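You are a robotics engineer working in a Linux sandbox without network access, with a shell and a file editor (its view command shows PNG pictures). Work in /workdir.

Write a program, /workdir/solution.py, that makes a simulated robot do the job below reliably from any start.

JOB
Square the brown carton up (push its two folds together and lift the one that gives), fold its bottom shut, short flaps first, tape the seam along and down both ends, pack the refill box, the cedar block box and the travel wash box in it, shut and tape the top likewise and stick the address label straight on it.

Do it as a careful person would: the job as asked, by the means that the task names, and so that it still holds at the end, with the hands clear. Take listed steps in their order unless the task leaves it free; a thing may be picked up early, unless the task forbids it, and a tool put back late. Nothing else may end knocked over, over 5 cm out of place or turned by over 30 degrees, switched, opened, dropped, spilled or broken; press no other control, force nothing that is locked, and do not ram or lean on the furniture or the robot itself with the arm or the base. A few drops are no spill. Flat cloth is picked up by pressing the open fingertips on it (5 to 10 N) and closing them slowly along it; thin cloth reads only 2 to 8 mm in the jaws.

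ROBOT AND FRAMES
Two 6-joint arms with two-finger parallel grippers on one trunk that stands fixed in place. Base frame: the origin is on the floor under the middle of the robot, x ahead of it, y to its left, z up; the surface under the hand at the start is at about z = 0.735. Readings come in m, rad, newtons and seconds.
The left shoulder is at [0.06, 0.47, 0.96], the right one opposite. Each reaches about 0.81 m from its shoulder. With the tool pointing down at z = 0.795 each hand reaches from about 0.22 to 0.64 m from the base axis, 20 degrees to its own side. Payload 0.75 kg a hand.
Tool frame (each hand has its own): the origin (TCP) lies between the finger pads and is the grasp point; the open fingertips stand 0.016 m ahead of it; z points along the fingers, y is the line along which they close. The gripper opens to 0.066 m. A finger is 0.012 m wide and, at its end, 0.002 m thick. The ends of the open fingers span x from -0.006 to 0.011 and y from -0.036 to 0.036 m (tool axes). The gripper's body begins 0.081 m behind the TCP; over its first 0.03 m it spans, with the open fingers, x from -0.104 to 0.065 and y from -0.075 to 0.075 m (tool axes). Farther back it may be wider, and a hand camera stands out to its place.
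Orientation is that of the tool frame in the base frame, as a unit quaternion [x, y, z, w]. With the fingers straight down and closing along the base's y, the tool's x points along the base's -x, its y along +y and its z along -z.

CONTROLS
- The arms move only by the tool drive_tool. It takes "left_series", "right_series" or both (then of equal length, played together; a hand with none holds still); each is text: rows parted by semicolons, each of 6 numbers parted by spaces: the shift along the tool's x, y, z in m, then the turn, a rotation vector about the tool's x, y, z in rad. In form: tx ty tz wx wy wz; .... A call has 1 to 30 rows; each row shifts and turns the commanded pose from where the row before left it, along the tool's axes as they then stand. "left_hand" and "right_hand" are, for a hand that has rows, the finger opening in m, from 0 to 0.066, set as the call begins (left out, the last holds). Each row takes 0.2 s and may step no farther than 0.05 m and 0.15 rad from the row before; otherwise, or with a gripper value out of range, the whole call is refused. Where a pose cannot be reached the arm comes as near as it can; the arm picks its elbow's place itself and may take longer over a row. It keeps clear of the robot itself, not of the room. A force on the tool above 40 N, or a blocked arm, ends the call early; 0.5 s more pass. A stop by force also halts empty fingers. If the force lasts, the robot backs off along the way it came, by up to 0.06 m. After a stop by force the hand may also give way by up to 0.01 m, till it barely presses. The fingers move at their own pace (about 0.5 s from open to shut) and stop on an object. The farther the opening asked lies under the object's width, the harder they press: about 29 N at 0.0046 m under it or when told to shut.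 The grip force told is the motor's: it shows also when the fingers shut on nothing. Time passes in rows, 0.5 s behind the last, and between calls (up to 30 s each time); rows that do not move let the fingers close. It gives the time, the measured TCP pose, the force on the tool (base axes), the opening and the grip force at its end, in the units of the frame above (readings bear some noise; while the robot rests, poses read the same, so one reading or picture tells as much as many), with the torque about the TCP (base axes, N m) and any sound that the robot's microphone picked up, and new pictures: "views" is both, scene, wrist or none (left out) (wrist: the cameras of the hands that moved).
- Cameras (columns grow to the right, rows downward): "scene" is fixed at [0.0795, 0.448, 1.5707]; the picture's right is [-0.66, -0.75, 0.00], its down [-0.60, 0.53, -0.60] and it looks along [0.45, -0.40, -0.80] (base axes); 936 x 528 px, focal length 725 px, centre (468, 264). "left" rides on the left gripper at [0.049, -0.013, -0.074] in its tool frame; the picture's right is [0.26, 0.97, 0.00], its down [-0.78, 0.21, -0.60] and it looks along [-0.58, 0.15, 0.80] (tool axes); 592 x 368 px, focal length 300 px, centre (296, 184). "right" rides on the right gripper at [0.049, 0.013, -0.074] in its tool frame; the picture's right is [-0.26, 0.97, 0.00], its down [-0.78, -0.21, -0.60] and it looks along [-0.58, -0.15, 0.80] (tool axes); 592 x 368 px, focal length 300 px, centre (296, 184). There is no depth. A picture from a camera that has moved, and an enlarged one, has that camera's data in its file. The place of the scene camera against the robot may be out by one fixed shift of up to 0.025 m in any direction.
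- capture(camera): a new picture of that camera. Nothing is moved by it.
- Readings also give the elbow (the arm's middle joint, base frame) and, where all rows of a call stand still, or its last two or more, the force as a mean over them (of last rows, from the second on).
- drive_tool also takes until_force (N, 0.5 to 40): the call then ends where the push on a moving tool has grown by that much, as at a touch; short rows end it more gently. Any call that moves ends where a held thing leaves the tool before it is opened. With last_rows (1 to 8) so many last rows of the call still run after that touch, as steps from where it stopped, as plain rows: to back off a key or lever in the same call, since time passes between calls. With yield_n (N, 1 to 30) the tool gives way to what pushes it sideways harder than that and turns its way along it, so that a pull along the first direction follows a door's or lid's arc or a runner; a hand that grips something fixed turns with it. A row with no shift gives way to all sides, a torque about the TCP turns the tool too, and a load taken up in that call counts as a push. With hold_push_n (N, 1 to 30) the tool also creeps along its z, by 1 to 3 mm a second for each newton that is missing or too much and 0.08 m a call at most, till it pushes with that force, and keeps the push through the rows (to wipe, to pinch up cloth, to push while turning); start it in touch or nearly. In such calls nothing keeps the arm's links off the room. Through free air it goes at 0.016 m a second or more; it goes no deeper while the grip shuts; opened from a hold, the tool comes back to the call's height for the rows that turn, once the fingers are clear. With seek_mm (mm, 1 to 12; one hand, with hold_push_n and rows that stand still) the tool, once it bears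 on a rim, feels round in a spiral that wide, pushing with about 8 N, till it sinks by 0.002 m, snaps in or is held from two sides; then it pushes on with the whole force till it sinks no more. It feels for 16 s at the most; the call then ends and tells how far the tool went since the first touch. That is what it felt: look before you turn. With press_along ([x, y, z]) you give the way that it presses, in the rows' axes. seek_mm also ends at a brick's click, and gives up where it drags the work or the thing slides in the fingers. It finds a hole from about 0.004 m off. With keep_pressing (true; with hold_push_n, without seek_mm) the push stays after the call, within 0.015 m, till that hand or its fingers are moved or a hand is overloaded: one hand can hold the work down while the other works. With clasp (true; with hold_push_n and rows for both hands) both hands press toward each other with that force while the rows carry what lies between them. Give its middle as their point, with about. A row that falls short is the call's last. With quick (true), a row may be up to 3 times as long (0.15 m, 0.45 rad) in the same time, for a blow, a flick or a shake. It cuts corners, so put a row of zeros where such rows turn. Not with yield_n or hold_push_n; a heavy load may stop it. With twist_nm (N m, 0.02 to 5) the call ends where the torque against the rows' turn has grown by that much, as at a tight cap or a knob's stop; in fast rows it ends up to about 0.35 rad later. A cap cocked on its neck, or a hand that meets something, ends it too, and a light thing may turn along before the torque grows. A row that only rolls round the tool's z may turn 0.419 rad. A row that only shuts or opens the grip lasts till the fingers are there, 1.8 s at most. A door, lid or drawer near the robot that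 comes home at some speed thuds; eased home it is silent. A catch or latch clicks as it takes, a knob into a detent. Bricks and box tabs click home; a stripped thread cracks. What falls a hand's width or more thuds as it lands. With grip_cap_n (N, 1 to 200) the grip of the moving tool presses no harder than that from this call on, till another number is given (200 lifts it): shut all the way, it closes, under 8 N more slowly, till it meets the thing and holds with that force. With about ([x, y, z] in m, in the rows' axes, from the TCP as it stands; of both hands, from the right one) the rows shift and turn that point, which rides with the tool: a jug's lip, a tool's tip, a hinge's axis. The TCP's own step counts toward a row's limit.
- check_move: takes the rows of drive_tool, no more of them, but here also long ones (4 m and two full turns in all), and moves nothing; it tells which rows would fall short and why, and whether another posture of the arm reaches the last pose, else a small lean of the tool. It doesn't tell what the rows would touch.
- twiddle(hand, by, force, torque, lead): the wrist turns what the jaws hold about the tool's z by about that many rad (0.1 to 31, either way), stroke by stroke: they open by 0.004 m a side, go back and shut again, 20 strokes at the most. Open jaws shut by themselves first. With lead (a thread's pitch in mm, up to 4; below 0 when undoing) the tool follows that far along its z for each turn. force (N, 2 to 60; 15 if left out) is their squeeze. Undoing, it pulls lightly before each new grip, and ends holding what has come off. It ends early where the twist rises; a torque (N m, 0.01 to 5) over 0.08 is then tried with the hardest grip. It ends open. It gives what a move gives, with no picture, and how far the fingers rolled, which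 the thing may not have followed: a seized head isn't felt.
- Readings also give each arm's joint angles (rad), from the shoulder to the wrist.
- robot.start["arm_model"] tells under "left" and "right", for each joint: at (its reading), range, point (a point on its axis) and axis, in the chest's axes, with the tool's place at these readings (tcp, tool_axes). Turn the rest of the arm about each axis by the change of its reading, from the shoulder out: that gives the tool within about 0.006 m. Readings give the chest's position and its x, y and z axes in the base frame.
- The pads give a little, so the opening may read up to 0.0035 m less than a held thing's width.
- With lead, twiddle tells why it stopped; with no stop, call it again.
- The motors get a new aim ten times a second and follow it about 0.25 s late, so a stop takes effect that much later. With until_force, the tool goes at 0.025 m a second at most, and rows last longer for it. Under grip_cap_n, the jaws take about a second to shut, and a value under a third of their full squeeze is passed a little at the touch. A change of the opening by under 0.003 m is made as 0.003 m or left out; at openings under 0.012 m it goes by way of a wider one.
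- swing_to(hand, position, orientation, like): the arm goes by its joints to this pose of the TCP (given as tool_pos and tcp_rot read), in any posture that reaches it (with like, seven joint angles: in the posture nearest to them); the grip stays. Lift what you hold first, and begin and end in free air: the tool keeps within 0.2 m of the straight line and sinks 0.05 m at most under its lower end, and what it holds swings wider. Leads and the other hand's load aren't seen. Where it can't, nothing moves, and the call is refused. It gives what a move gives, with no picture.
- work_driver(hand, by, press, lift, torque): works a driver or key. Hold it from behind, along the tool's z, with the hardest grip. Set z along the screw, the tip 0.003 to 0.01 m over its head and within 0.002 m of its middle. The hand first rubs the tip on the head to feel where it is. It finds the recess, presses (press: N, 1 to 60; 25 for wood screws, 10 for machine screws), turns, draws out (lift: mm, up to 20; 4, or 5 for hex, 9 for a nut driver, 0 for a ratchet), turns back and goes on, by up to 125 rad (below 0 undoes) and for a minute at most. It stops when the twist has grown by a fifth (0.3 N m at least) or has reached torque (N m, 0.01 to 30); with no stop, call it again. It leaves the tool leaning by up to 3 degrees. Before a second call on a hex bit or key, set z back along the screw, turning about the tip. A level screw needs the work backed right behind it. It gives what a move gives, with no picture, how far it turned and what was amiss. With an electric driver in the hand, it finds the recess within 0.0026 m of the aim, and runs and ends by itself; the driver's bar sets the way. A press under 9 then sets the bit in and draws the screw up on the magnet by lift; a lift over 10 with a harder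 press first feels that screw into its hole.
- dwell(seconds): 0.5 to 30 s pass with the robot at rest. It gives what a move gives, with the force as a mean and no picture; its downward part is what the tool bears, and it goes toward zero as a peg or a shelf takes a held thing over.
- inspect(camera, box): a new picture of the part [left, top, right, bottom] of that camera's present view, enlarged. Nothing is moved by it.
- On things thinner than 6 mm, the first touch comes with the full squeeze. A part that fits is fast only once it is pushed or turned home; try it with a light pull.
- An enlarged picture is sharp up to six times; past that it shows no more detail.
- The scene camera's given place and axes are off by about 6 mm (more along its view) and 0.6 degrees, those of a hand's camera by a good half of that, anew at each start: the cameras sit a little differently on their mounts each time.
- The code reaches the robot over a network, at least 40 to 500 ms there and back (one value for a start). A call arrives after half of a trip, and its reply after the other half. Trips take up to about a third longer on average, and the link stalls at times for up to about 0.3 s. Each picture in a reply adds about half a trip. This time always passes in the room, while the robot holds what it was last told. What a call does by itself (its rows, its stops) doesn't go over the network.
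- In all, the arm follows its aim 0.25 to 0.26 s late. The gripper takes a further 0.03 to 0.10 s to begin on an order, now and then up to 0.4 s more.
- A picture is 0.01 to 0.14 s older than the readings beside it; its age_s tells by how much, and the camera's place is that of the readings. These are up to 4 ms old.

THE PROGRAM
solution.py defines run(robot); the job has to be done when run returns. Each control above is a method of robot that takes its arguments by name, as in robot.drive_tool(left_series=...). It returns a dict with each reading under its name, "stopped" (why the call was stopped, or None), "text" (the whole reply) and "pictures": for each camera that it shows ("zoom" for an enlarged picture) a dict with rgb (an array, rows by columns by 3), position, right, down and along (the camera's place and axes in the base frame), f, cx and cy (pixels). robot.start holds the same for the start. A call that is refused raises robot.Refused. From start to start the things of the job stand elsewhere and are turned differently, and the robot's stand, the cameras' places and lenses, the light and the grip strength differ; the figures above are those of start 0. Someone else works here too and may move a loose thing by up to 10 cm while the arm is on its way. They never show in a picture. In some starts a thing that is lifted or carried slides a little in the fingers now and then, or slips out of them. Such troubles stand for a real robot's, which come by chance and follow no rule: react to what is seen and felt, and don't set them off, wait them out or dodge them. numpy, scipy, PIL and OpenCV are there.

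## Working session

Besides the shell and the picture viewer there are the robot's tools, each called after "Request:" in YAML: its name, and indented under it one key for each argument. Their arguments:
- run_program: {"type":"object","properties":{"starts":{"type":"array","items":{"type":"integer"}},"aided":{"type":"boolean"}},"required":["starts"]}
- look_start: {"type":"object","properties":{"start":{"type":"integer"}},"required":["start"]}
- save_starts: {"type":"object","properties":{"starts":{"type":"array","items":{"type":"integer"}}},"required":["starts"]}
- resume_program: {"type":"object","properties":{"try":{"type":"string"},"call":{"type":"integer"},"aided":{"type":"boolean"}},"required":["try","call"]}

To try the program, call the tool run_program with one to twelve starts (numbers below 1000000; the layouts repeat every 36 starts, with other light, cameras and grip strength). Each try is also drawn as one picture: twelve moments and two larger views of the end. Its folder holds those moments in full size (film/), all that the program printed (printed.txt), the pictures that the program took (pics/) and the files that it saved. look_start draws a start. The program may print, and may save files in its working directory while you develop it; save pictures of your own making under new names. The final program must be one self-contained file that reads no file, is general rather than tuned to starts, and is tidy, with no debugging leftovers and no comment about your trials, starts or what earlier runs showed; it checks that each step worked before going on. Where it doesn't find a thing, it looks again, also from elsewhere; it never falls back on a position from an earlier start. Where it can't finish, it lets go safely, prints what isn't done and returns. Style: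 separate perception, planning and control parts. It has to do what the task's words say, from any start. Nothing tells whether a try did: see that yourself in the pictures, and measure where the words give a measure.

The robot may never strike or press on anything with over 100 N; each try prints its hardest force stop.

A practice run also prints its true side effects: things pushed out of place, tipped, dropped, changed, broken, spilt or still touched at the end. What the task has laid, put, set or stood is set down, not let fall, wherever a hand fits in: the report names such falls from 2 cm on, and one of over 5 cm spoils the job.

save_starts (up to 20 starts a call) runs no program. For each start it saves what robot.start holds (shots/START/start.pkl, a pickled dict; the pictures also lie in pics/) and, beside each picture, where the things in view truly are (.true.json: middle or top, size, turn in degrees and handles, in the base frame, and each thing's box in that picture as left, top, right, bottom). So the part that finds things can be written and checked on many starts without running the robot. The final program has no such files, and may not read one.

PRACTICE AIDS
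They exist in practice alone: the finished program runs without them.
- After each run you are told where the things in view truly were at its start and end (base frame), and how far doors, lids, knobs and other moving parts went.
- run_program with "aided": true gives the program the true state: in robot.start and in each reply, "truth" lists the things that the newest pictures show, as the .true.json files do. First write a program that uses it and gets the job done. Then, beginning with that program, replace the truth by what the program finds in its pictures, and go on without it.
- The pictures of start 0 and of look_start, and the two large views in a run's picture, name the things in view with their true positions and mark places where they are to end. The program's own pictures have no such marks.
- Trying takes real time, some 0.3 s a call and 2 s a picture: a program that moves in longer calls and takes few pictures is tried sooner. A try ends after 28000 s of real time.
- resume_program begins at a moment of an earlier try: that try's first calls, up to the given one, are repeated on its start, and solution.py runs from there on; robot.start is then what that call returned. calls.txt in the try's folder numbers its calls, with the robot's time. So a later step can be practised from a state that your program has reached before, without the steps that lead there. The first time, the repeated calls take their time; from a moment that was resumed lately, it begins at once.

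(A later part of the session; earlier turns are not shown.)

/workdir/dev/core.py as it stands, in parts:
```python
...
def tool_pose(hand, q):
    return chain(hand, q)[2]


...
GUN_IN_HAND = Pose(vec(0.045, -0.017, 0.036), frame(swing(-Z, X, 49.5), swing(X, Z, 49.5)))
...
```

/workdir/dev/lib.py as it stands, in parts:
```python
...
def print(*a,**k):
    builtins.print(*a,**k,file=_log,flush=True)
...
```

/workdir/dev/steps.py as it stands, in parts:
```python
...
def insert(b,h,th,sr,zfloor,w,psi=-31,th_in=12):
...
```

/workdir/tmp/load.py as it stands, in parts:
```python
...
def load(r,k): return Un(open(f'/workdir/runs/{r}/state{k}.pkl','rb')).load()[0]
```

Request:
run_program:
  starts: [0,5,12,21,26,30]
  aided: true

```text
start 0: the program ran to its end; ended at 326 s after 232 calls; force stops 0; side effects: none; picture: runs/086_start0/film.png
truly, at the start (base frame, m): brown carton middle [0.451, 0.082, 0.737], turned -119.0 degrees; brown carton inside top [0.398, 0.11, 0.814], turned -119.0 degrees; cedar block box middle [0.499, 0.309, 0.75], turned 7.0 degrees; travel wash box middle [0.688, 0.302, 0.752], turned 102.0 degrees; address label middle [0.596, -0.307, 0.81], turned -113.0 degrees; brown carton left bottom flap middle [0.38, 0.161, 0.744], turned to 0.0 degrees (shut 90.0, open 0.0); brown carton back wall middle [0.379, -0.05, 0.746], turned to 178.0 degrees (shut 90.0, open 0.0); brown carton back bottom flap middle [0.288, 0.0, 0.746], turned to 0.0 degrees (shut 90.0, open 0.0); brown carton front bottom flap middle [0.36, 0.132, 0.737], turned to 0.0 degrees (shut 90.0, open 0.0); brown carton left wall middle [0.468, 0.113, 0.744], turned to 2.0 degrees (shut 90.0, open 0.0); brown carton back top flap middle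 [0.47, -0.099, 0.746], turned to 0.0 degrees (shut 90.0, open 0.0); brown carton front top flap middle [0.542, 0.032, 0.737], turned to 0.0 degrees (shut 90.0, open 0.0); brown carton left top flap middle [0.555, 0.065, 0.744], turned to 0.0 degrees (shut 90.0, open 0.0); red tape gun middle [0.407, -0.3, 0.764], turned -75.0 degrees; carton leaflet middle [0.747, 0.006, 0.868], turned -93.0 degrees
truly, at the end (base frame, m): brown carton middle [0.466, 0.178, 0.737], turned -98.0 degrees; refill box middle [0.319, 0.352, 0.755], turned -69.0 degrees; brown carton inside top [0.407, 0.186, 0.813], turned -98.0 degrees; cedar block box middle [0.51, 0.317, 0.75], turned -15.0 degrees; travel wash box middle [0.607, 0.392, 0.752], turned 120.0 degrees; address label middle [0.596, -0.307, 0.81], turned -113.0 degrees; brown carton left bottom flap middle [0.371, 0.227, 0.75], turned to 0.2 degrees (shut 90.0, open 0.0); brown carton front bottom flap middle [0.363, 0.192, 0.737], turned to 0.3 degrees (shut 90.0, open 0.0); brown carton left wall middle [0.47, 0.214, 0.75], turned to 6.9 degrees (shut 90.0, open 0.0); brown carton back bottom flap middle [0.342, 0.045, 0.759], turned to 0.0 degrees (shut 90.0, open 0.0); brown carton right bottom flap middle [0.341, 0.009, 0.746], turned to -0.1 degrees (shut 90.0, open 0.0); brown carton back wall middle [0.445, 0.031, 0.759], turned to 173.1 degrees (shut 90.0, open 0.0); brown carton left top flap middle [0.569, 0.2, 0.75], turned to 0.0 degrees (shut 90.0, open 0.0); brown carton front top flap middle [0.568, 0.164, 0.737], turned to 0.1 degrees (shut 90.0, open 0.0); brown carton back top flap middle [0.548, 0.016, 0.759], turned to 0.0 degrees (shut 90.0, open 0.0); red tape gun middle [0.383, -0.32, 0.764],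 turned -64.0 degrees
truly, parts that move: brown carton left bottom flap turns from 90 (shut) to 0 (open) degrees: 0 at the start, 0 to 0.2 on the way, 0.2 at the end; brown carton back wall turns from 90 (shut) to 0 (open) degrees: 178 at the start, 147.5 to 178 on the way, 173.1 at the end; brown carton back bottom flap turns from 90 (shut) to 0 (open) degrees: 0 at the start, 0 to 0 on the way, 0 at the end; brown carton front bottom flap turns from 90 (shut) to 0 (open) degrees: 0 at the start, 0 to 0.4 on the way, 0.3 at the end; brown carton left wall turns from 90 (shut) to 0 (open) degrees: 2 at the start, 2 to 32.5 on the way, 6.9 at the end; brown carton back top flap turns from 90 (shut) to 0 (open) degrees: 0 at the start, 0 to 0 on the way, 0 at the end; brown carton front top flap turns from 90 (shut) to 0 (open) degrees: 0 at the start, 0 to 0.2 on the way, 0.1 at the end; brown carton left top flap turns from 90 (shut) to 0 (open) degrees: 0 at the start, 0 to 0 on the way, 0 at the end
FAILED 3 stand the carton bottom up Refused('it found no way there; nothing moved')

start 5: the program ran to its end; ended at 1105 s after 771 calls; force stops 0; side effects: none; picture: runs/086_start5/film.png
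truly, at the start (base frame, m): brown carton middle [0.415, -0.023, 0.737], turned -72.0 degrees; refill box middle [0.394, 0.371, 0.755], turned 20.0 degrees; brown carton inside top [0.358, -0.042, 0.813], turned -72.0 degrees; cedar block box middle [0.527, 0.172, 0.75], turned 64.0 degrees; travel wash box middle [0.322, 0.2, 0.752], turned 141.0 degrees; address label middle [0.664, -0.396, 0.81], turned -69.0 degrees; brown carton back bottom flap middle [0.363, -0.198, 0.746], turned to 0.0 degrees (shut 90.0, open 0.0); brown carton back wall middle [0.462, -0.165, 0.746], turned to 178.0 degrees (shut 90.0, open 0.0); brown carton front bottom flap middle [0.316, -0.055, 0.737], turned to 0.0 degrees (shut 90.0, open 0.0); brown carton left bottom flap middle [0.309, -0.021, 0.743], turned to 0.0 degrees (shut 90.0, open 0.0); brown carton left wall middle [0.404, 0.01, 0.743], turned to 2.0 degrees (shut 90.0, open 0.0); brown carton back top flap middle [0.56, -0.133, 0.746], turned to 0.0 degrees (shut 90.0, open 0.0); brown carton front top flap middle [0.514, 0.01, 0.737], turned to 0.0 degrees (shut 90.0, open 0.0); brown carton left top flap middle [0.499, 0.042, 0.743], turned to 0.0 degrees (shut 90.0, open 0.0); red tape gun middle [0.431, -0.437, 0.764], turned -49.0 degrees; label feeder middle [0.688, -0.387, 0.772], turned -69.0 degrees
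truly, at the end (base frame, m): brown carton middle [0.242, -0.186, 0.876], turned -55.0 degrees; refill box middle [0.394, 0.371, 0.755], turned 20.0 degrees; brown carton inside top [0.305, -0.142, 0.936], turned -55.0 degrees; cedar block box middle [0.562, 0.222, 0.75], turned 61.0 degrees; travel wash box middle [0.301, 0.244, 0.752], turned 91.0 degrees; address label middle [0.664, -0.396, 0.81], turned -69.0 degrees; brown carton left bottom flap middle [0.263, -0.081, 0.936], turned to 93.8 degrees (shut 90.0, open 0.0); brown carton left wall middle [0.241, -0.05, 0.876], turned to 90.2 degrees (shut 90.0, open 0.0); brown carton back bottom flap middle [0.343, -0.115, 0.965], turned to 53.5 degrees (shut 90.0, open 0.0); brown carton front bottom flap middle [0.267, -0.169, 0.965], turned to 53.3 degrees (shut 90.0, open 0.0); brown carton back wall middle [0.368, -0.098, 0.876], turned to 89.8 degrees (shut 90.0, open 0.0); brown carton left top flap middle [0.241, -0.05, 0.777], turned to -0.0 degrees (shut 90.0, open 0.0); brown carton right bottom flap middle [0.347, -0.202, 0.936], turned to 93.1 degrees (shut 90.0, open 0.0); brown carton back top flap middle [0.367, -0.098, 0.773], turned to 1.1 degrees (shut 90.0, open 0.0); brown carton front top flap middle [0.242, -0.186, 0.773], turned to -0.2 degrees (shut 90.0, open 0.0); brown carton right wall middle [0.369, -0.233, 0.876], turned to 90.2 degrees (shut 90.0, open 0.0)
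truly, parts that move: brown carton back bottom flap turns from 90 (shut) to 0 (open) degrees: 0 at the start, -9.8 to 90.7 on the way, 53.5 at the end; brown carton back wall turns from 90 (shut) to 0 (open) degrees: 178 at the start, 45 to 178 on the way, 89.8 at the end; brown carton front bottom flap turns from 90 (shut) to 0 (open) degrees: 0 at the start, -3.3 to 90.6 on the way, 53.3 at the end; brown carton left bottom flap turns from 90 (shut) to 0 (open) degrees: 0 at the start, 0 to 159.3 on the way, 93.8 at the end; brown carton left wall turns from 90 (shut) to 0 (open) degrees: 2 at the start, 2 to 135 on the way, 90.2 at the end; brown carton back top flap turns from 90 (shut) to 0 (open) degrees: 0 at the start, 0 to 2.6 on the way, 1.1 at the end; brown carton front top flap turns from 90 (shut) to 0 (open) degrees: 0 at the start, -1.4 to 3.6 on the way, -0.2 at the end; brown carton left top flap turns from 90 (shut) to 0 (open) degrees: 0 at the start, 0 to 0 on the way, -0 at the end
FAILED 6 tape the bottom Failed('the tape does not stick all along the seam')

start 12: the program ran to its end; ended at 1049 s after 640 calls; force stops 0; side effects: parcel refills broken; picture: runs/086_start12/film.png
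truly, at the start (base frame, m): brown carton middle [0.385, 0.07, 0.737], turned -90.0 degrees; refill box middle [0.483, 0.286, 0.755], turned -103.0 degrees; brown carton inside top [0.325, 0.07, 0.813], turned -90.0 degrees; cedar block box middle [0.595, 0.218, 0.75], turned 50.0 degrees; travel wash box middle [0.579, 0.007, 0.752], turned -69.0 degrees; address label middle [0.515, -0.325, 0.81], turned -90.0 degrees; brown carton back wall middle [0.385, -0.08, 0.746], turned to 178.0 degrees (shut 90.0, open 0.0); brown carton back bottom flap middle [0.281, -0.08, 0.746], turned to 0.0 degrees (shut 90.0, open 0.0); brown carton back top flap middle [0.489, -0.08, 0.746], turned to 0.0 degrees (shut 90.0, open 0.0); brown carton front bottom flap middle [0.281, 0.07, 0.737], turned to 0.0 degrees (shut 90.0, open 0.0); brown carton left wall middle [0.385, 0.105, 0.743], turned to 2.0 degrees (shut 90.0, open 0.0); brown carton left bottom flap middle [0.285, 0.105, 0.743], turned to 0.0 degrees (shut 90.0, open 0.0); brown carton front top flap middle [0.489, 0.07, 0.737], turned to 0.0 degrees (shut 90.0, open 0.0); brown carton left top flap middle [0.485, 0.105, 0.743], turned to 0.0 degrees (shut 90.0, open 0.0); label feeder middle [0.541, -0.325, 0.772], turned -90.0 degrees; red tape gun middle [0.333, -0.366, 0.764], turned -70.0 degrees
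truly, at the end (base frame, m): brown carton middle [0.317, -0.065, 0.802], turned 146.0 degrees; refill box middle [0.504, 0.328, 0.755], turned -108.0 degrees; cedar block box middle [0.595, 0.218, 0.75], turned 50.0 degrees; travel wash box middle [0.314, 0.254, 0.752], turned -76.0 degrees; address label middle [0.515, -0.325, 0.81], turned -90.0 degrees; brown carton back top flap middle [0.398, 0.065, 0.906], turned to 0.5 degrees (shut 90.0, open 0.0); brown carton right top flap middle [0.265, 0.063, 0.902], turned to -0.0 degrees (shut 90.0, open 0.0); red tape gun middle [0.333, -0.368, 0.764], turned -70.0 degrees; brown carton back wall middle [0.398, 0.065, 0.802], turned to 92.5 degrees (shut 90.0, open 0.0); brown carton right wall middle [0.265, 0.063, 0.802], turned to 87.5 degrees (shut 90.0, open 0.0)
truly, parts that move: brown carton back wall turns from 90 (shut) to 0 (open) degrees: 178 at the start, 45 to 178 on the way, 92.5 at the end; brown carton back bottom flap turns from 90 (shut) to 0 (open) degrees: 0 at the start, -9.5 to 90.4 on the way, 90.3 at the end; brown carton back top flap turns from 90 (shut) to 0 (open) degrees: 0 at the start, -1.6 to 2.2 on the way, 0.5 at the end; brown carton front bottom flap turns from 90 (shut) to 0 (open) degrees: 0 at the start, -1.5 to 90.4 on the way, 90.3 at the end; brown carton left wall turns from 90 (shut) to 0 (open) degrees: 2 at the start, 2 to 135 on the way, 87.5 at the end; brown carton left bottom flap turns from 90 (shut) to 0 (open) degrees: 0 at the start, 0 to 158 on the way, 90.3 at the end; brown carton front top flap turns from 90 (shut) to 0 (open) degrees: 0 at the start, -1 to 2.3 on the way, -0.2 at the end; brown carton left top flap turns from 90 (shut) to 0 (open) degrees: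 0 at the start, 0 to 0 on the way, 0 at the end
FAILED 8 pack the three boxes Failed('the refill box could not be packed')

start 21: the program ran to its end; ended at 410 s after 286 calls; force stops 0; side effects: parcel back bottom is still touched; parcel front bottom is still touched; picture: runs/086_start21/film.png
truly, at the start (base frame, m): brown carton middle [0.424, -0.007, 0.737], turned -104.0 degrees; refill box middle [0.33, 0.354, 0.755], turned 114.0 degrees; brown carton inside top [0.366, 0.007, 0.813], turned -104.0 degrees; travel wash box middle [0.513, 0.255, 0.752], turned -119.0 degrees; address label middle [0.607, -0.374, 0.81], turned -115.0 degrees; brown carton back bottom flap middle [0.286, -0.127, 0.746], turned to 0.0 degrees (shut 90.0, open 0.0); brown carton back wall middle [0.387, -0.153, 0.746], turned to 178.0 degrees (shut 90.0, open 0.0); brown carton front bottom flap middle [0.323, 0.018, 0.737], turned to 0.0 degrees (shut 90.0, open 0.0); brown carton left bottom flap middle [0.335, 0.051, 0.743], turned to 0.0 degrees (shut 90.0, open 0.0); brown carton left wall middle [0.432, 0.027, 0.743], turned to 2.0 degrees (shut 90.0, open 0.0); brown carton back top flap middle [0.488, -0.178, 0.746], turned to 0.0 degrees (shut 90.0, open 0.0); brown carton front top flap middle [0.524, -0.032, 0.737], turned to 0.0 degrees (shut 90.0, open 0.0); brown carton left top flap middle [0.529, 0.003, 0.743], turned to 0.0 degrees (shut 90.0, open 0.0); red tape gun middle [0.391, -0.456, 0.764], turned -74.0 degrees
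truly, at the end (base frame, m): brown carton middle [0.294, -0.101, 0.876], turned -37.0 degrees; refill box middle [0.33, 0.354, 0.755], turned 114.0 degrees; brown carton inside top [0.34, -0.039, 0.936], turned -37.0 degrees; cedar block box middle [0.337, 0.216, 0.75], turned 0.0 degrees; travel wash box middle [0.521, 0.279, 0.752], turned -120.0 degrees; address label middle [0.607, -0.374, 0.81], turned -115.0 degrees; brown carton front bottom flap middle [0.317, -0.07, 0.945], turned to 85.8 degrees (shut 90.0, open 0.0); brown carton back bottom flap middle [0.368, -0.012, 0.945], turned to 85.3 degrees (shut 90.0, open 0.0); brown carton left bottom flap middle [0.282, 0.002, 0.936], turned to 92.9 degrees (shut 90.0, open 0.0); brown carton right bottom flap middle [0.402, -0.084, 0.936], turned to 93.1 degrees (shut 90.0, open 0.0); brown carton back wall middle [0.391, 0.019, 0.876], turned to 92.6 degrees (shut 90.0, open 0.0); brown carton left wall middle [0.253, 0.026, 0.876], turned to 87.4 degrees (shut 90.0, open 0.0); brown carton back top flap middle [0.391, 0.018, 0.773], turned to 0.6 degrees (shut 90.0, open 0.0); brown carton left top flap middle [0.253, 0.026, 0.777], turned to 0.0 degrees (shut 90.0, open 0.0); red tape gun middle [0.563, -0.204, 0.784], turned -140.0 degrees; label feeder middle [0.63, -0.385, 0.772], turned -115.0 degrees
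truly, parts that move: brown carton back bottom flap turns from 90 (shut) to 0 (open) degrees: 0 at the start, -10.1 to 90.4 on the way, 85.3 at the end; brown carton back wall turns from 90 (shut) to 0 (open) degrees: 178 at the start, 45 to 178 on the way, 92.6 at the end; brown carton front bottom flap turns from 90 (shut) to 0 (open) degrees: 0 at the start, -2.4 to 90.5 on the way, 85.8 at the end; brown carton left bottom flap turns from 90 (shut) to 0 (open) degrees: 0 at the start, 0 to 159.2 on the way, 92.9 at the end; brown carton left wall turns from 90 (shut) to 0 (open) degrees: 2 at the start, 2 to 135 on the way, 87.4 at the end; brown carton back top flap turns from 90 (shut) to 0 (open) degrees: 0 at the start, -0.3 to 1.6 on the way, 0.6 at the end; brown carton front top flap turns from 90 (shut) to 0 (open) degrees: 0 at the start, -1.2 to 3.2 on the way, 2.3 at the end; brown carton left top flap turns from 90 (shut) to 0 (open) degrees: 0 at the start, 0 to 0 on the way, 0 at the end
FAILED 6 tape the bottom Failed('the tape gun slipped out of the hand')

start 26: the program ran to its end; ended at 617 s after 425 calls; force stops 0; side effects: none; picture: runs/086_start26/film.png
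truly, at the start (base frame, m): brown carton middle [0.435, 0.12, 0.737], turned -90.0 degrees; refill box middle [0.344, 0.383, 0.755], turned -164.0 degrees; brown carton inside top [0.375, 0.12, 0.813], turned -90.0 degrees; cedar block box middle [0.652, 0.31, 0.75], turned 152.0 degrees; travel wash box middle [0.649, 0.154, 0.752], turned -96.0 degrees; address label middle [0.565, -0.275, 0.81], turned -90.0 degrees; brown carton back bottom flap middle [0.331, -0.03, 0.746], turned to 0.0 degrees (shut 90.0, open 0.0); brown carton back wall middle [0.435, -0.03, 0.746], turned to 178.0 degrees (shut 90.0, open 0.0); brown carton front bottom flap middle [0.331, 0.12, 0.737], turned to 0.0 degrees (shut 90.0, open 0.0); brown carton left bottom flap middle [0.335, 0.155, 0.743], turned to 0.0 degrees (shut 90.0, open 0.0); brown carton back top flap middle [0.539, -0.03, 0.746], turned to 0.0 degrees (shut 90.0, open 0.0); brown carton left wall middle [0.435, 0.155, 0.743], turned to 2.0 degrees (shut 90.0, open 0.0); red tape gun middle [0.383, -0.316, 0.764], turned -70.0 degrees; brown carton left top flap middle [0.535, 0.155, 0.743], turned to 0.0 degrees (shut 90.0, open 0.0); brown carton front top flap middle [0.539, 0.12, 0.737], turned to 0.0 degrees (shut 90.0, open 0.0); label feeder middle [0.591, -0.275, 0.772], turned -90.0 degrees
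truly, at the end (base frame, m): brown carton middle [0.298, -0.1, 0.876], turned -36.0 degrees; refill box middle [0.344, 0.383, 0.755], turned -164.0 degrees; brown carton inside top [0.343, -0.038, 0.936], turned -36.0 degrees; cedar block box middle [0.652, 0.31, 0.75], turned 152.0 degrees; travel wash box middle [0.525, 0.318, 0.752], turned -88.0 degrees; address label middle [0.565, -0.275, 0.81], turned -90.0 degrees; brown carton front bottom flap middle [0.32, -0.069, 0.942], turned to 90.3 degrees (shut 90.0, open 0.0); brown carton back bottom flap middle [0.371, -0.011, 0.942], turned to 90.3 degrees (shut 90.0, open 0.0); brown carton left bottom flap middle [0.286, 0.003, 0.938], turned to 90.4 degrees (shut 90.0, open 0.0); brown carton right bottom flap middle [0.406, -0.082, 0.937], turned to 91.5 degrees (shut 90.0, open 0.0); brown carton back wall middle [0.394, 0.02, 0.876], turned to 92.5 degrees (shut 90.0, open 0.0); brown carton left wall middle [0.256, 0.027, 0.876], turned to 87.5 degrees (shut 90.0, open 0.0); brown carton left top flap middle [0.256, 0.027, 0.777], turned to -0.0 degrees (shut 90.0, open 0.0); red tape gun middle [0.369, -0.324, 0.764], turned -64.0 degrees; label feeder middle [0.591, -0.275, 0.772], turned -90.0 degrees
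truly, parts that move: brown carton back bottom flap turns from 90 (shut) to 0 (open) degrees: 0 at the start, -8.8 to 90.4 on the way, 90.3 at the end; brown carton back wall turns from 90 (shut) to 0 (open) degrees: 178 at the start, 45 to 178 on the way, 92.5 at the end; brown carton front bottom flap turns from 90 (shut) to 0 (open) degrees: 0 at the start, -2.1 to 90.4 on the way, 90.3 at the end; brown carton left bottom flap turns from 90 (shut) to 0 (open) degrees: 0 at the start, 0 to 157.8 on the way, 90.4 at the end; brown carton back top flap turns from 90 (shut) to 0 (open) degrees: 0 at the start, -0.9 to 2.5 on the way, 0.1 at the end; brown carton left wall turns from 90 (shut) to 0 (open) degrees: 2 at the start, 2 to 135 on the way, 87.5 at the end; brown carton left top flap turns from 90 (shut) to 0 (open) degrees: 0 at the start, 0 to 0 on the way, -0 at the end; brown carton front top flap turns from 90 (shut) to 0 (open) degrees: 0 at the start, -0.7 to 2.4 on the way, 1.1 at the end
FAILED 6 tape the bottom Failed('the long flaps do not go down')

start 30: the program ran to its end; ended at 1366 s after 796 calls; force stops 0; side effects: parcel front top is still touched; parcel back top is still touched; picture: runs/086_start30/film.png
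truly, at the start (base frame, m): brown carton middle [0.448, -0.07, 0.737], turned -94.0 degrees; refill box middle [0.333, 0.125, 0.755], turned 147.0 degrees; brown carton inside top [0.388, -0.066, 0.813], turned -94.0 degrees; cedar block box middle [0.357, 0.241, 0.75], turned 106.0 degrees; travel wash box middle [0.544, 0.11, 0.752], turned 121.0 degrees; address label middle [0.573, -0.459, 0.81], turned -94.0 degrees; brown carton left bottom flap middle [0.351, -0.028, 0.743], turned to 0.0 degrees (shut 90.0, open 0.0); brown carton back bottom flap middle [0.334, -0.213, 0.746], turned to 0.0 degrees (shut 90.0, open 0.0); brown carton front bottom flap middle [0.344, -0.063, 0.737], turned to 0.0 degrees (shut 90.0, open 0.0); brown carton left wall middle [0.45, -0.035, 0.743], turned to 2.0 degrees (shut 90.0, open 0.0); brown carton back wall middle [0.437, -0.22, 0.746], turned to 178.0 degrees (shut 90.0, open 0.0); brown carton left top flap middle [0.55, -0.042, 0.743], turned to 0.0 degrees (shut 90.0, open 0.0); brown carton back top flap middle [0.541, -0.227, 0.746], turned to 0.0 degrees (shut 90.0, open 0.0); brown carton front top flap middle [0.551, -0.077, 0.737], turned to 0.0 degrees (shut 90.0, open 0.0)
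truly, at the end (base frame, m): brown carton middle [0.311, -0.053, 0.802], turned 138.0 degrees; cedar block box middle [0.355, -0.007, 0.795], turned 107.0 degrees; travel wash box middle [0.387, -0.05, 0.76], turned 107.0 degrees; address label middle [0.573, -0.459, 0.81], turned -94.0 degrees; brown carton front top flap middle [0.336, -0.025, 0.875], turned to 79.6 degrees (shut 90.0, open 0.0); brown carton back top flap middle [0.389, 0.042, 0.89], turned to 54.3 degrees (shut 90.0, open 0.0); brown carton right top flap middle [0.307, 0.057, 0.862], turned to 92.5 degrees (shut 90.0, open 0.0); brown carton left top flap middle [0.414, -0.045, 0.864], turned to 90.3 degrees (shut 90.0, open 0.0); brown carton back wall middle [0.41, 0.065, 0.802], turned to 92.5 degrees (shut 90.0, open 0.0); brown carton right wall middle [0.278, 0.082, 0.802], turned to 87.5 degrees (shut 90.0, open 0.0); brown carton right bottom flap middle [0.307, 0.057, 0.74], turned to 89.7 degrees (shut 90.0, open 0.0); brown carton back bottom flap middle [0.384, 0.037, 0.737], turned to 90.0 degrees (shut 90.0, open 0.0); brown carton left bottom flap middle [0.414, -0.045, 0.74], turned to 89.7 degrees (shut 90.0, open 0.0)
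truly, parts that move: brown carton left bottom flap turns from 90 (shut) to 0 (open) degrees: 0 at the start, 0 to 157.7 on the way, 89.7 at the end; brown carton back bottom flap turns from 90 (shut) to 0 (open) degrees: 0 at the start, -8.4 to 90.4 on the way, 90 at the end; brown carton front bottom flap turns from 90 (shut) to 0 (open) degrees: 0 at the start, -4.3 to 90.4 on the way, 90 at the end; brown carton left wall turns from 90 (shut) to 0 (open) degrees: 2 at the start, 2 to 135 on the way, 87.5 at the end; brown carton back wall turns from 90 (shut) to 0 (open) degrees: 178 at the start, 45 to 178 on the way, 92.5 at the end; brown carton left top flap turns from 90 (shut) to 0 (open) degrees: 0 at the start, 0 to 158 on the way, 90.3 at the end; brown carton back top flap turns from 90 (shut) to 0 (open) degrees: 0 at the start, -0.9 to 71.4 on the way, 54.3 at the end; brown carton front top flap turns from 90 (shut) to 0 (open) degrees: 0 at the start, -5.1 to 90.3 on the way, 79.6 at the end
FAILED 10 fold the top's long flaps Failed('the carton is not to be found')
```

```bash
cd /workdir && ls runs | tail -7 && sed -n '/=== 1 /,$p' runs/086_start0/log.txt | grep -v '  lag' | cut -c1-220 | tail -45
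```

```text
085_start0
086_start0
086_start12
086_start21
086_start26
086_start30
086_start5
172 open 30 [-7.7 -15.6 0.1] [-2.2 8.4 2.3] C[0.443, 0.05, 0.746] y-99 t4 lw=32
174 open 60 [-7.1 -13.6 2.3] [-5.2 9.6 1.6] C[0.436, 0.005, 0.784] y-99 t24 lw=21
176 open 85 [4.8 1.6 5.3] [0.2 2.3 3.6] C[0.437, -0.035, 0.788] y-100 t28 lw=29
178 open 96 [14.5 10.1 5.7] [7.9 -12.4 6.9] C[0.444, -0.039, 0.789] y-100 t28 lw=32
182 over [-3.5 -2.4 -8.2] C[0.465, 0.179, 0.752] y-98 t8 lw=18
188   see l car?* 0.71
189   see s car?*** 0.50
192   see l car?*** 0.96
193   see s none ['carton']
196   see l car 0.88(-108 -130 3) [100   0   0   0   0]
=== 2 square the carton up done: call 196 t 265 cpu 5
200   see l none ['carton']
203   see l car?* 0.24
204   see s car?*** 0.09
207   see l car?*** 0.54
208   see s car? 0.54
211   see l car* 0.65(-24 -152 -1) [141   0  -3   3   2]
215   see l none ['carton']
218   see l car?* 0.25
219   see s car?*** 0.10
222   see l car?*** 0.50
223   see s car? 0.24
226   see l car?** 0.62
227   see s none ['carton']
230   see l car 0.69(-40 -152 1) [169   0  -3  -1  10]
   !! 231 left hand out of reach, approached as far as the arm can: row 23 (row 23: the arm would meet the robot's body; short by 0.02 m and 0.087 rad)
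FAILED 3 stand the carton bottom up Refused('it found no way there; nothing moved') ~~~~~~~~~~^^^^^^
  File "solution.py", line 1362, in get_in_step
    self.call("swing_to", hand=hand, position=arm.command.p.tolist(),
    ~~~~~~~~~^^^^^^^^^^^^^^^^^^^^^^^^^^^^^^^^^^^^^^^^^^^^^^^^^^^^^^^^
              orientation=Rotation.from_matrix(arm.command.R).as_quat().tolist(),
              ^^^^^^^^^^^^^^^^^^^^^^^^^^^^^^^^^^^^^^^^^^^^^^^^^^^^^^^^^^^^^^^^^^^
              like=np.insert(arm.goal, 2, 0).tolist())
              ^^^^^^^^^^^^^^^^^^^^^^^^^^^^^^^^^^^^^^^^
  File "solution.py", line 1343, in call
    reply = getattr(self.robot, tool)(**arguments)
  File "solution.py", line 2357, in f
    r=getattr(s.robot,name)(**k); s.n+=1; s.take(r)
           ~~~~~~~~~~~~^^
Refused: it found no way there; nothing moved
```

```bash
cd /workdir && sed -n '/=== 5 /,$p' runs/086_start21/log.txt | cut -c1-150 | tail -20; echo ------; sed -n '/=== 5 /,$p' runs/086_start26/log.txt | grep -v '  roll' | cut -c1-200 | tail -40
```

```text
=== 5 fold the bottom's long flaps done: call 270 t 385 cpu 4
273   see r gun 0.77(-0 1 -0)
279 gun 21.7 [1.5 1.3 1.9] 
   STOP 282 stopped in row 8 (right hand): the held thing left the tool; the commanded pose is now the
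   !! 282 heard: thud
286   roll 150 -35 32 [149 2 -32] P [0 -3 0] rips 0  
FAILED 6 tape the bottom Failed('the tape gun slipped out of the hand') 
------
=== 5 fold the bottom's long flaps done: call 260 t 381 cpu 5
263   see r gun 0.75(8 5 1)
268 gun 21.8 [1.3 0.2 -1.2] 
   !! 290 heard: snap, rip
   !! 334 heard: snap
336 tape 12 2 C[0.304, -0.105, 0.876] y-36 t90 bbf=90 fbf=90 ftf=-1 lbf=90 lw=88 rbf=92
349   see r gun 0.73(8 6 0)
353   see r car 0.91(6 5 0) [88 91 91 85 84]
357   see r car 0.99(6 7 1) [88 91 91 85 83]
361   see l car 0.81 [88 91 91 85 87]
364   see l car 0.78(5 7 1) [88 91 89 85 87]
364 taped [91.2 85] 0.1 203.8 214.0 212.8 212.6 213.6 213.4 216.9 215.4 213.0 211.8 158.7 0 
367   see r car 0.87(5 7 1) [88 91 89 85 87]
371   see l car 0.74(5 7 1) [88 91 89 85 87]
377   seam [-291.1 -256.8 -233.1 -183.5 251.9 422.2] [0.615 16.3 156.1] 
378 held [-14.4 -0.2 -0.5] False C[0.303, -0.106, 0.876] y-36 t90 bbf=90 fbf=90 ftf=1 lbf=90 lw=88 rbf=92
382   see r car 0.92(5 7 0) [88 64 91 69 91]
386   see l car?*** 0.41
389   see l car 0.61(5 7 0) [88 64 91 69 91]
392   see l car?*** 0.41
400   seam [-276.5 -244.8 -218.1 -167.9 263.7 436.5] [0.648 22.0 -41.1] 
401 held [-15.5 0.7 -0.4] False C[0.301, -0.105, 0.876] y-36 t90 bbf=90 fbf=90 ftf=2 lbf=90 lw=88 rbf=92
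405   see r car 0.86(6 7 0) [88 50 91 50 91]
409   see l car? 0.53
412   see l car 0.69(5 8 0) [87 57 91 47 91]
415   see l car? 0.50
423   seam [-278.5 -242.8 -224.7 -179.5 253.9 425.4] [0.653 22.8 -33.1] 
424 held [-15.2 1.0 -0.5] False C[0.299, -0.103, 0.876] y-36 t90 bbf=90 btf=-1 fbf=90 ftf=2 lbf=90 lw=88 rbf=92
FAILED 6 tape the bottom Failed('the long flaps do not go down') 
```

```bash
cd /workdir && sed -n '/=== 1 /,$p' runs/086_start0/log.txt | grep -v '  lag' | cut -c1-200 | head -32; for s in 5 12 21 26 30; do echo; grep -E ' (pressed|push|open|over|table) ' runs/086_start$s/log.txt | cut -c1-150; done
```

```text
=== 1 make room for the carton done: call 87 t 130 cpu 2
90   see l fla 0.77(-4 2 1)
95   see r fla 0.70(-4 2 2)
107 drag [3.1 -4.1 339.3] 12.4 11.3 [1.3 4.9 1.1] [-5.5 1.3 -1.2] 
110   see l fla 0.91(-2 3 1)
111   see r fla 0.88(1 4 0)
114   see l fla 0.94(1 3 0)
119   see r fla 0.91(1 4 1)
130 table -1.2 1.9 
135 pressed 367.7 [-109.6 1.0 0.5] [258.0 0.5 1.1] 
137 push 14 -0.7 [-109.4 1.5 0.4] [255.5 2.2 41.8] 
138 push 18 -0.7 [-109.4 2.3 0.4] [255.4 2.4 42.3] 
139 push 22 3.3 [-107.8 1.7 0.4] [252.8 1.4 43.3] 
   STOP 140 stopped in row 7 (left hand): the arm was blocked; the commanded pose is now the measured 
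140 push 25 0.2 [-109.6 2.6 0.1] [254.2 3.4 43.4] 
146   see l fla 0.99(-2 3 1)
153   see r fla 0.92(1 4 1)
163 table -0.6 1.7 
168 pressed 368.3 [-110.3 1.3 0.0] [258.0 0.5 -0.9] 
170 push 14 4.3 [-107.9 1.0 -0.2] [252.8 0.7 42.2] 
172 open 30 [-7.7 -15.6 0.1] [-2.2 8.4 2.3] C[0.443, 0.05, 0.746] y-99 t4 lw=32
174 open 60 [-7.1 -13.6 2.3] [-5.2 9.6 1.6] C[0.436, 0.005, 0.784] y-99 t24 lw=21
176 open 85 [4.8 1.6 5.3] [0.2 2.3 3.6] C[0.437, -0.035, 0.788] y-100 t28 lw=29
178 open 96 [14.5 10.1 5.7] [7.9 -12.4 6.9] C[0.444, -0.039, 0.789] y-100 t28 lw=32
182 over [-3.5 -2.4 -8.2] C[0.465, 0.179, 0.752] y-98 t8 lw=18
188   see l car?* 0.71
189   see s car?*** 0.50
192   see l car?*** 0.96
193   see s none ['carton']
196   see l car 0.88(-108 -130 3) [100   0   0   0   0]
=== 2 square the carton up done: call 196 t 265 cpu 5
200   see l none ['carton']

119 table 0.7 0.9 
124 pressed 371.7 [-111.2 0.3 -0.5] [260.4 2.1 -0.6] 
126 push 14 0.8 [-110.0 0.4 -1.0] [257.6 0.8 40.9] 
127 push 18 5.0 [-108.5 -0.2 -0.8] [254.9 -0.4 41.8] 
129 open 30 [3.2 2.3 0.5] [-2.4 2.6 1.4] C[0.411, 0.011, 0.737] y-84 t0 lw=31
131 open 60 [1.1 -3.9 2.7] [-2.9 3.4 4.6] C[0.416, -0.051, 0.738] y-83 t1 lw=65
133 open 85 [3.2 -1.9 2.5] [-3.0 -0.8 -0.1] C[0.423, -0.111, 0.739] y-84 t1 lw=88
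135 open 96 [-0.5 -2.3 2.1] [-4.1 -0.8 -1.0] C[0.423, -0.124, 0.738] y-83 t1 lw=99
139 over [3.3 -1.5 14.7] C[0.429, -0.108, 0.737] y-83 t0 lw=135

112 table 0.6 0.4 
117 pressed 369.0 [-110.2 0.8 -0.7] [258.7 0.7 0.3] 
119 push 14 0.3 [-110.0 -0.1 -0.9] [255.5 -0.4 41.4] 
120 push 18 4.5 [-108.9 1.1 -0.3] [252.3 -1.1 42.5] 
122 open 30 [2.2 1.5 -0.0] [-2.6 3.6 0.9] C[0.41, 0.052, 0.737] y-91 t0 lw=30
124 open 60 [-0.8 -4.2 3.3] [-2.9 4.4 5.1] C[0.408, -0.01, 0.739] y-91 t1 lw=65
126 open 85 [0.6 -1.9 3.3] [-4.5 3.1 0.7] C[0.407, -0.07, 0.74] y-92 t1 lw=89
128 open 96 [-2.7 -4.5 2.0] [-4.2 0.6 -0.4] C[0.406, -0.086, 0.738] y-92 t1 lw=100
132 over [4.3 0.2 16.0] C[0.413, -0.068, 0.737] y-91 t0 lw=135

112 table -1.0 1.0 
117 pressed 370.1 [-110.2 -0.6 0.8] [259.8 2.3 -1.7] 
119 push 14 -0.3 [-110.4 0.3 0.6] [256.6 4.7 41.7] 
120 push 18 4.0 [-108.9 -0.3 1.1] [253.8 2.2 42.3] 
121 push 22 4.5 [-108.9 -0.3 0.9] [253.0 2.6 43.3] 
123 open 30 [0.2 1.2 0.3] [0.7 2.8 1.5] C[0.416, 0.011, 0.737] y-98 t0 lw=31
125 open 60 [-2.7 -4.4 2.4] [0.8 3.7 5.3] C[0.407, -0.051, 0.738] y-98 t1 lw=66
127 open 85 [-0.1 -2.8 1.4] [-2.1 -0.3 0.4] C[0.399, -0.11, 0.738] y-99 t1 lw=87
129 open 96 [-1.5 -3.1 1.1] [-1.4 -0.2 -0.4] C[0.397, -0.124, 0.738] y-98 t1 lw=99
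133 over [4.3 1.1 15.7] C[0.404, -0.104, 0.737] y-98 t0 lw=135

96 table -0.3 1.8 
101 pressed 369.0 [-110.1 0.9 -0.7] [258.7 1.8 1.1] 
103 push 14 -0.1 [-110.0 0.5 -0.8] [255.7 1.0 40.2] 
104 push 18 3.7 [-108.6 1.7 -0.2] [253.1 -0.1 41.5] 
105 push 22 4.0 [-108.6 2.2 -0.1] [252.7 0.3 43.0] 
107 open 30 [3.5 2.5 0.3] [-2.1 6.4 3.6] C[0.434, 0.104, 0.737] y-91 t0 lw=31
109 open 60 [1.3 -4.7 2.5] [-2.9 6.6 5.8] C[0.432, 0.04, 0.739] y-90 t1 lw=66
111 open 85 [1.9 -2.0 1.1] [-4.1 4.0 0.6] C[0.432, -0.019, 0.738] y-91 t1 lw=88
113 open 96 [-0.1 -5.0 2.4] [-3.0 1.6 -0.6] C[0.432, -0.035, 0.738] y-91 t1 lw=100
117 over [4.6 0.8 16.0] C[0.44, -0.016, 0.737] y-90 t0 lw=135

118 table -0.9 1.9 
123 pressed 370.3 [-110.9 -0.2 0.4] [259.2 2.6 0.9] 
125 push 14 -0.5 [-111.2 1.1 -0.4] [256.0 2.2 41.4] 
126 push 18 3.9 [-109.4 0.2 -0.3] [253.2 1.8 42.7] 
127 push 22 4.4 [-109.1 0.3 0.2] [252.7 2.9 44.9] 
129 open 30 [3.7 2.9 0.3] [-0.2 4.9 2.0] C[0.456, 0.014, 0.737] y-94 t0 lw=31
131 open 60 [-1.3 -6.1 4.5] [-0.5 6.5 6.9] C[0.449, -0.051, 0.74] y-94 t1 lw=68
133 open 85 [0.8 -2.7 4.3] [-1.4 1.8 0.2] C[0.446, -0.11, 0.74] y-95 t2 lw=89
135 open 96 [-1.4 -5.7 4.5] [-0.1 -0.8 -0.9] C[0.445, -0.125, 0.74] y-94 t2 lw=100
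139 over [5.6 -0.9 15.6] C[0.452, -0.106, 0.737] y-93 t0 lw=135
```

```bash
cd /workdir && sed -n '279,284p' runs/086_start21/calls.txt | cut -c1-260; ls runs/086_start21 runs/086_start21/film; python3 - <<'E'
import pickle,numpy as np,sys
sys.path.insert(0,'dev'); import core
np.set_printoptions(precision=3,suppress=True,linewidth=200)
M=pickle.load(open('runs/086_start21/motion.pkl','rb'))
for m in M:
    if m[0]>=277 and m[1]=='right': print(m[0],core.tool_pose('right',m[2]).p,core.tool_pose('right',m[5]).p,m[5],m[7],m[8])
E
```

```text
279 397.7 s drive_tool
280 399.0 s drive_tool
281 401.1 s drive_tool
282 403.9 s drive_tool
283 404.9 s swing_to
284 407.4 s drive_tool
runs/086_start21:
calls.txt
film
film.png
fits
log.txt
motion.pkl
pics
printed.txt
solution.py
state0.pkl
state0.txt
state1.pkl
state1.txt
state2.pkl
state2.txt
state3.pkl
state3.txt
state4.pkl
state4.txt
state5.pkl
state5.txt

runs/086_start21/film:
00_0s.png
01_43s.png
02_74s.png
03_97s.png
04_137s.png
05_175s.png
06_229s.png
07_279s.png
08_326s.png
09_351s.png
10_378s.png
11_410s.pngTraceback (most recent call last):
  File "<stdin>", line 6, in <module>
  File "/workdir/dev/core.py", line 123, in tool_pose
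    return chain(hand, q)[2]
           ~~~~~^^^^^^^^^
  File "/workdir/dev/core.py", line 118, in chain
    tool = forearm @ spin(2, side * q[3]) @ spin(1, q[4]) @ spin(2, side * q[5])
                                    ~^^^
IndexError: index 3 is out of bounds for axis 0 with size 3
```

View /workdir/runs/086_start21/film.png

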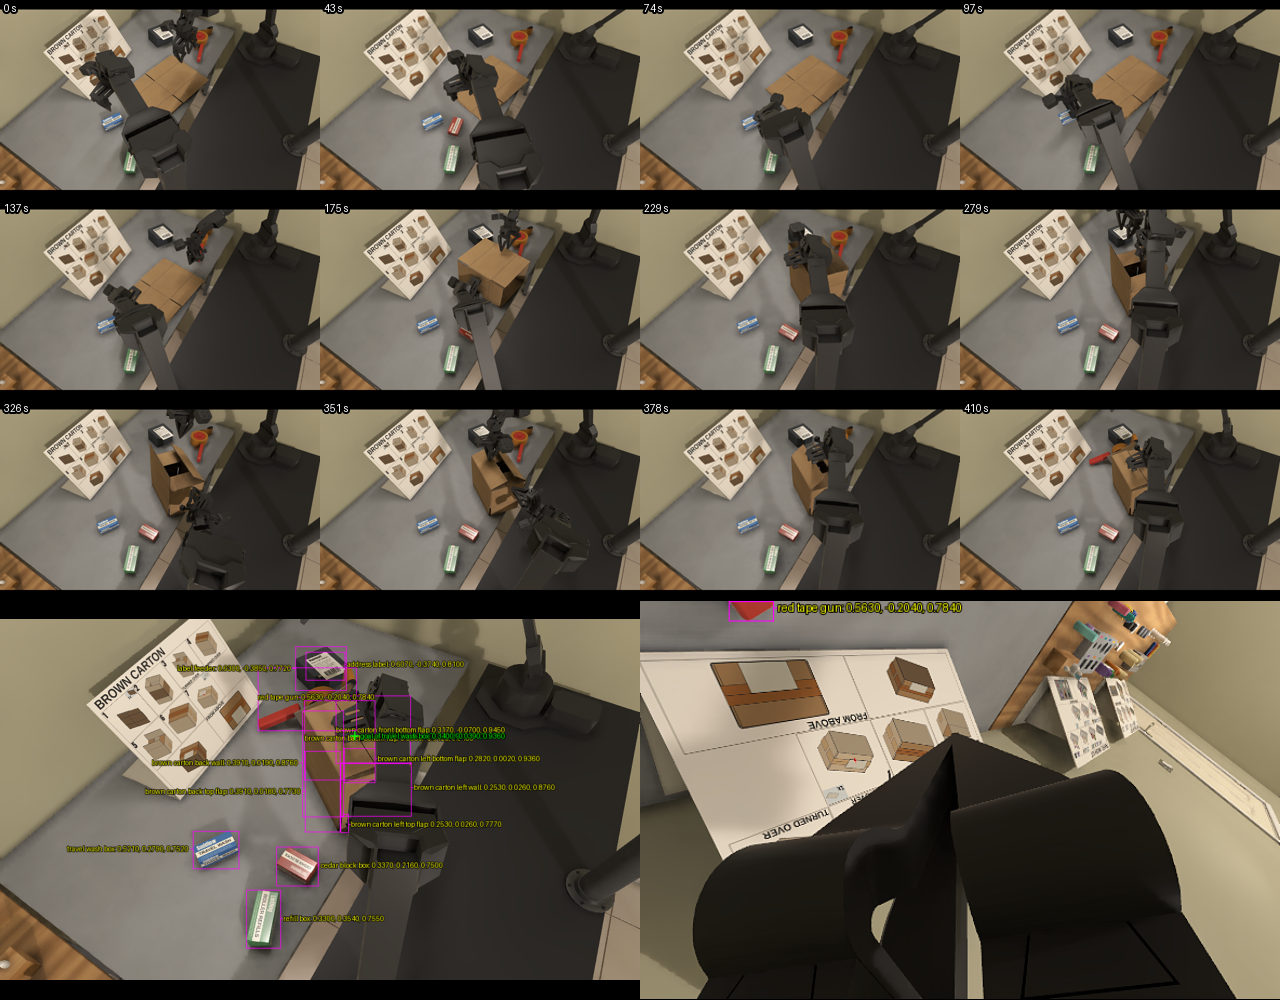

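```bash
cd /workdir && python3 - <<'E'
import pickle,numpy as np,sys
sys.path.insert(0,'dev'); import core
np.set_printoptions(precision=3,suppress=True,linewidth=200)
for r,lo,hi in (('086_start21',277,284),('086_start26',267,274)):
  M=pickle.load(open(f'runs/{r}/motion.pkl','rb'))
  for m in M:
    if lo<=m[0]<=hi and m[1]=='right':
        t=core.tool_pose('right',m[6]); g=t.R@core.GUN_IN_HAND.R
        print(m[0],core.tool_pose('right',m[2]).p,t.p,m[6],m[8],m[9],'gunx',g[:,0],'roller',t.p+t.R@core.ROLLER_IN_HAND)
E
cat runs/086_start21/printed.txt | tail -3; ls runs/086_start21/pics | tail -3
```

```text
277 [ 0.366 -0.406  0.76 ] [ 0.365 -0.405  0.758] [ 0.586  0.506  2.215 -0.885  0.829 -0.582] [-2.4 -0.6  1.7] False gunx [ 0.324 -0.918 -0.231] roller [ 0.398 -0.6    0.724]
278 [ 0.366 -0.406  0.76 ] [ 0.366 -0.405  0.761] [ 0.587  0.502  2.213 -0.893  0.836 -0.574] [-0.3 -1.2 -2.8] False gunx [ 0.326 -0.919 -0.223] roller [ 0.4   -0.6    0.727]
279 [ 0.366 -0.406  0.76 ] [ 0.367 -0.404  0.762] [ 0.585  0.498  2.211 -0.884  0.837 -0.582] [-0.9 -0.7 -0.6] False gunx [ 0.322 -0.919 -0.227] roller [ 0.4   -0.6    0.728]
280 [ 0.366 -0.406  0.811] [ 0.365 -0.406  0.811] [ 0.586  0.34   2.227 -0.8    0.937 -0.724] [ 2.1  1.5 -7.4] False gunx [ 0.327 -0.919 -0.223] roller [ 0.399 -0.602  0.778]
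281 [ 0.364 -0.45   1.013] [ 0.361 -0.45   1.015] [ 0.473 -0.155  2.037 -0.646  1.428 -1.252] [-0.4  0.8 -6.6] False gunx [ 0.292 -0.933 -0.212] roller [ 0.387 -0.647  0.984]
282 [ 0.53  -0.196  1.161] [ 0.471 -0.326  1.053] [ 0.37   0.068  1.539 -0.075  1.253 -0.927] [ 1.2 -0.3  1.6] True gunx [ 0.06  -0.6   -0.798] roller [ 0.447 -0.444  0.892]
284 [ 0.53  -0.196  1.161] [ 0.531 -0.195  1.165] [ 0.319  0.295  1.049  0.643  1.24  -0.552] [-5.3 -2.  -3.7] False gunx [-0.142  0.233 -0.962] roller [ 0.47  -0.138  0.981]
267 [ 0.34  -0.283  0.764] [ 0.341 -0.284  0.763] [ 0.911  0.593  1.991 -0.684  1.019 -0.593] [-2.  -3.3  2.2] False gunx [ 0.412 -0.887 -0.209] roller [ 0.392 -0.476  0.732]
268 [ 0.34  -0.283  0.764] [ 0.341 -0.283  0.762] [ 0.911  0.594  1.989 -0.684  1.02  -0.594] [-2.4 -3.5  4. ] False gunx [ 0.412 -0.887 -0.209] roller [ 0.393 -0.475  0.732]
269 [ 0.339 -0.284  0.813] [ 0.339 -0.284  0.812] [ 0.913  0.453  2.006 -0.64   1.117 -0.677] [ 3.4  2.1 -7.3] False gunx [ 0.41  -0.888 -0.211] roller [ 0.39  -0.476  0.781]
270 [ 0.335 -0.324  1.012] [ 0.337 -0.322  1.01 ] [ 0.843  0.002  1.873 -0.575  1.576 -1.056] [ 0.1  0.3 -6.8] False gunx [ 0.391 -0.894 -0.217] roller [ 0.385 -0.515  0.978]
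271 [ 0.54  -0.202  1.161] [ 0.543 -0.203  1.158] [ 0.286  0.365  0.957  0.671  1.319 -0.498] [-9.  -3.2 -9.6] False gunx [-0.216  0.253 -0.943] roller [ 0.468 -0.141  0.982]
272 [ 0.54  -0.202  1.161] [ 0.541 -0.2    1.159] [ 0.291  0.363  0.958  0.669  1.32  -0.487] [ 7.5  2.5 -1.2] False gunx [-0.221  0.254 -0.942] roller [ 0.465 -0.139  0.983]
273 [ 0.54  -0.202  1.161] [ 0.539 -0.201  1.162] [ 0.292  0.351  0.967  0.668  1.317 -0.491] [ 8.9  3.3 -0.9] False gunx [-0.214  0.254 -0.943] roller [ 0.464 -0.14   0.985]
274 [ 0.582 -0.21   1.056] [ 0.58  -0.211  1.06 ] [ 0.208  0.618  0.887  0.831  1.41  -0.546] [-9.7 -1.1 -6.6] False gunx [-0.444  0.308 -0.841] roller [ 0.463 -0.142  0.912]
FAILED 6 tape the bottom Failed('the tape gun slipped out of the hand')
302_right.png
305_right.json
305_right.png
```

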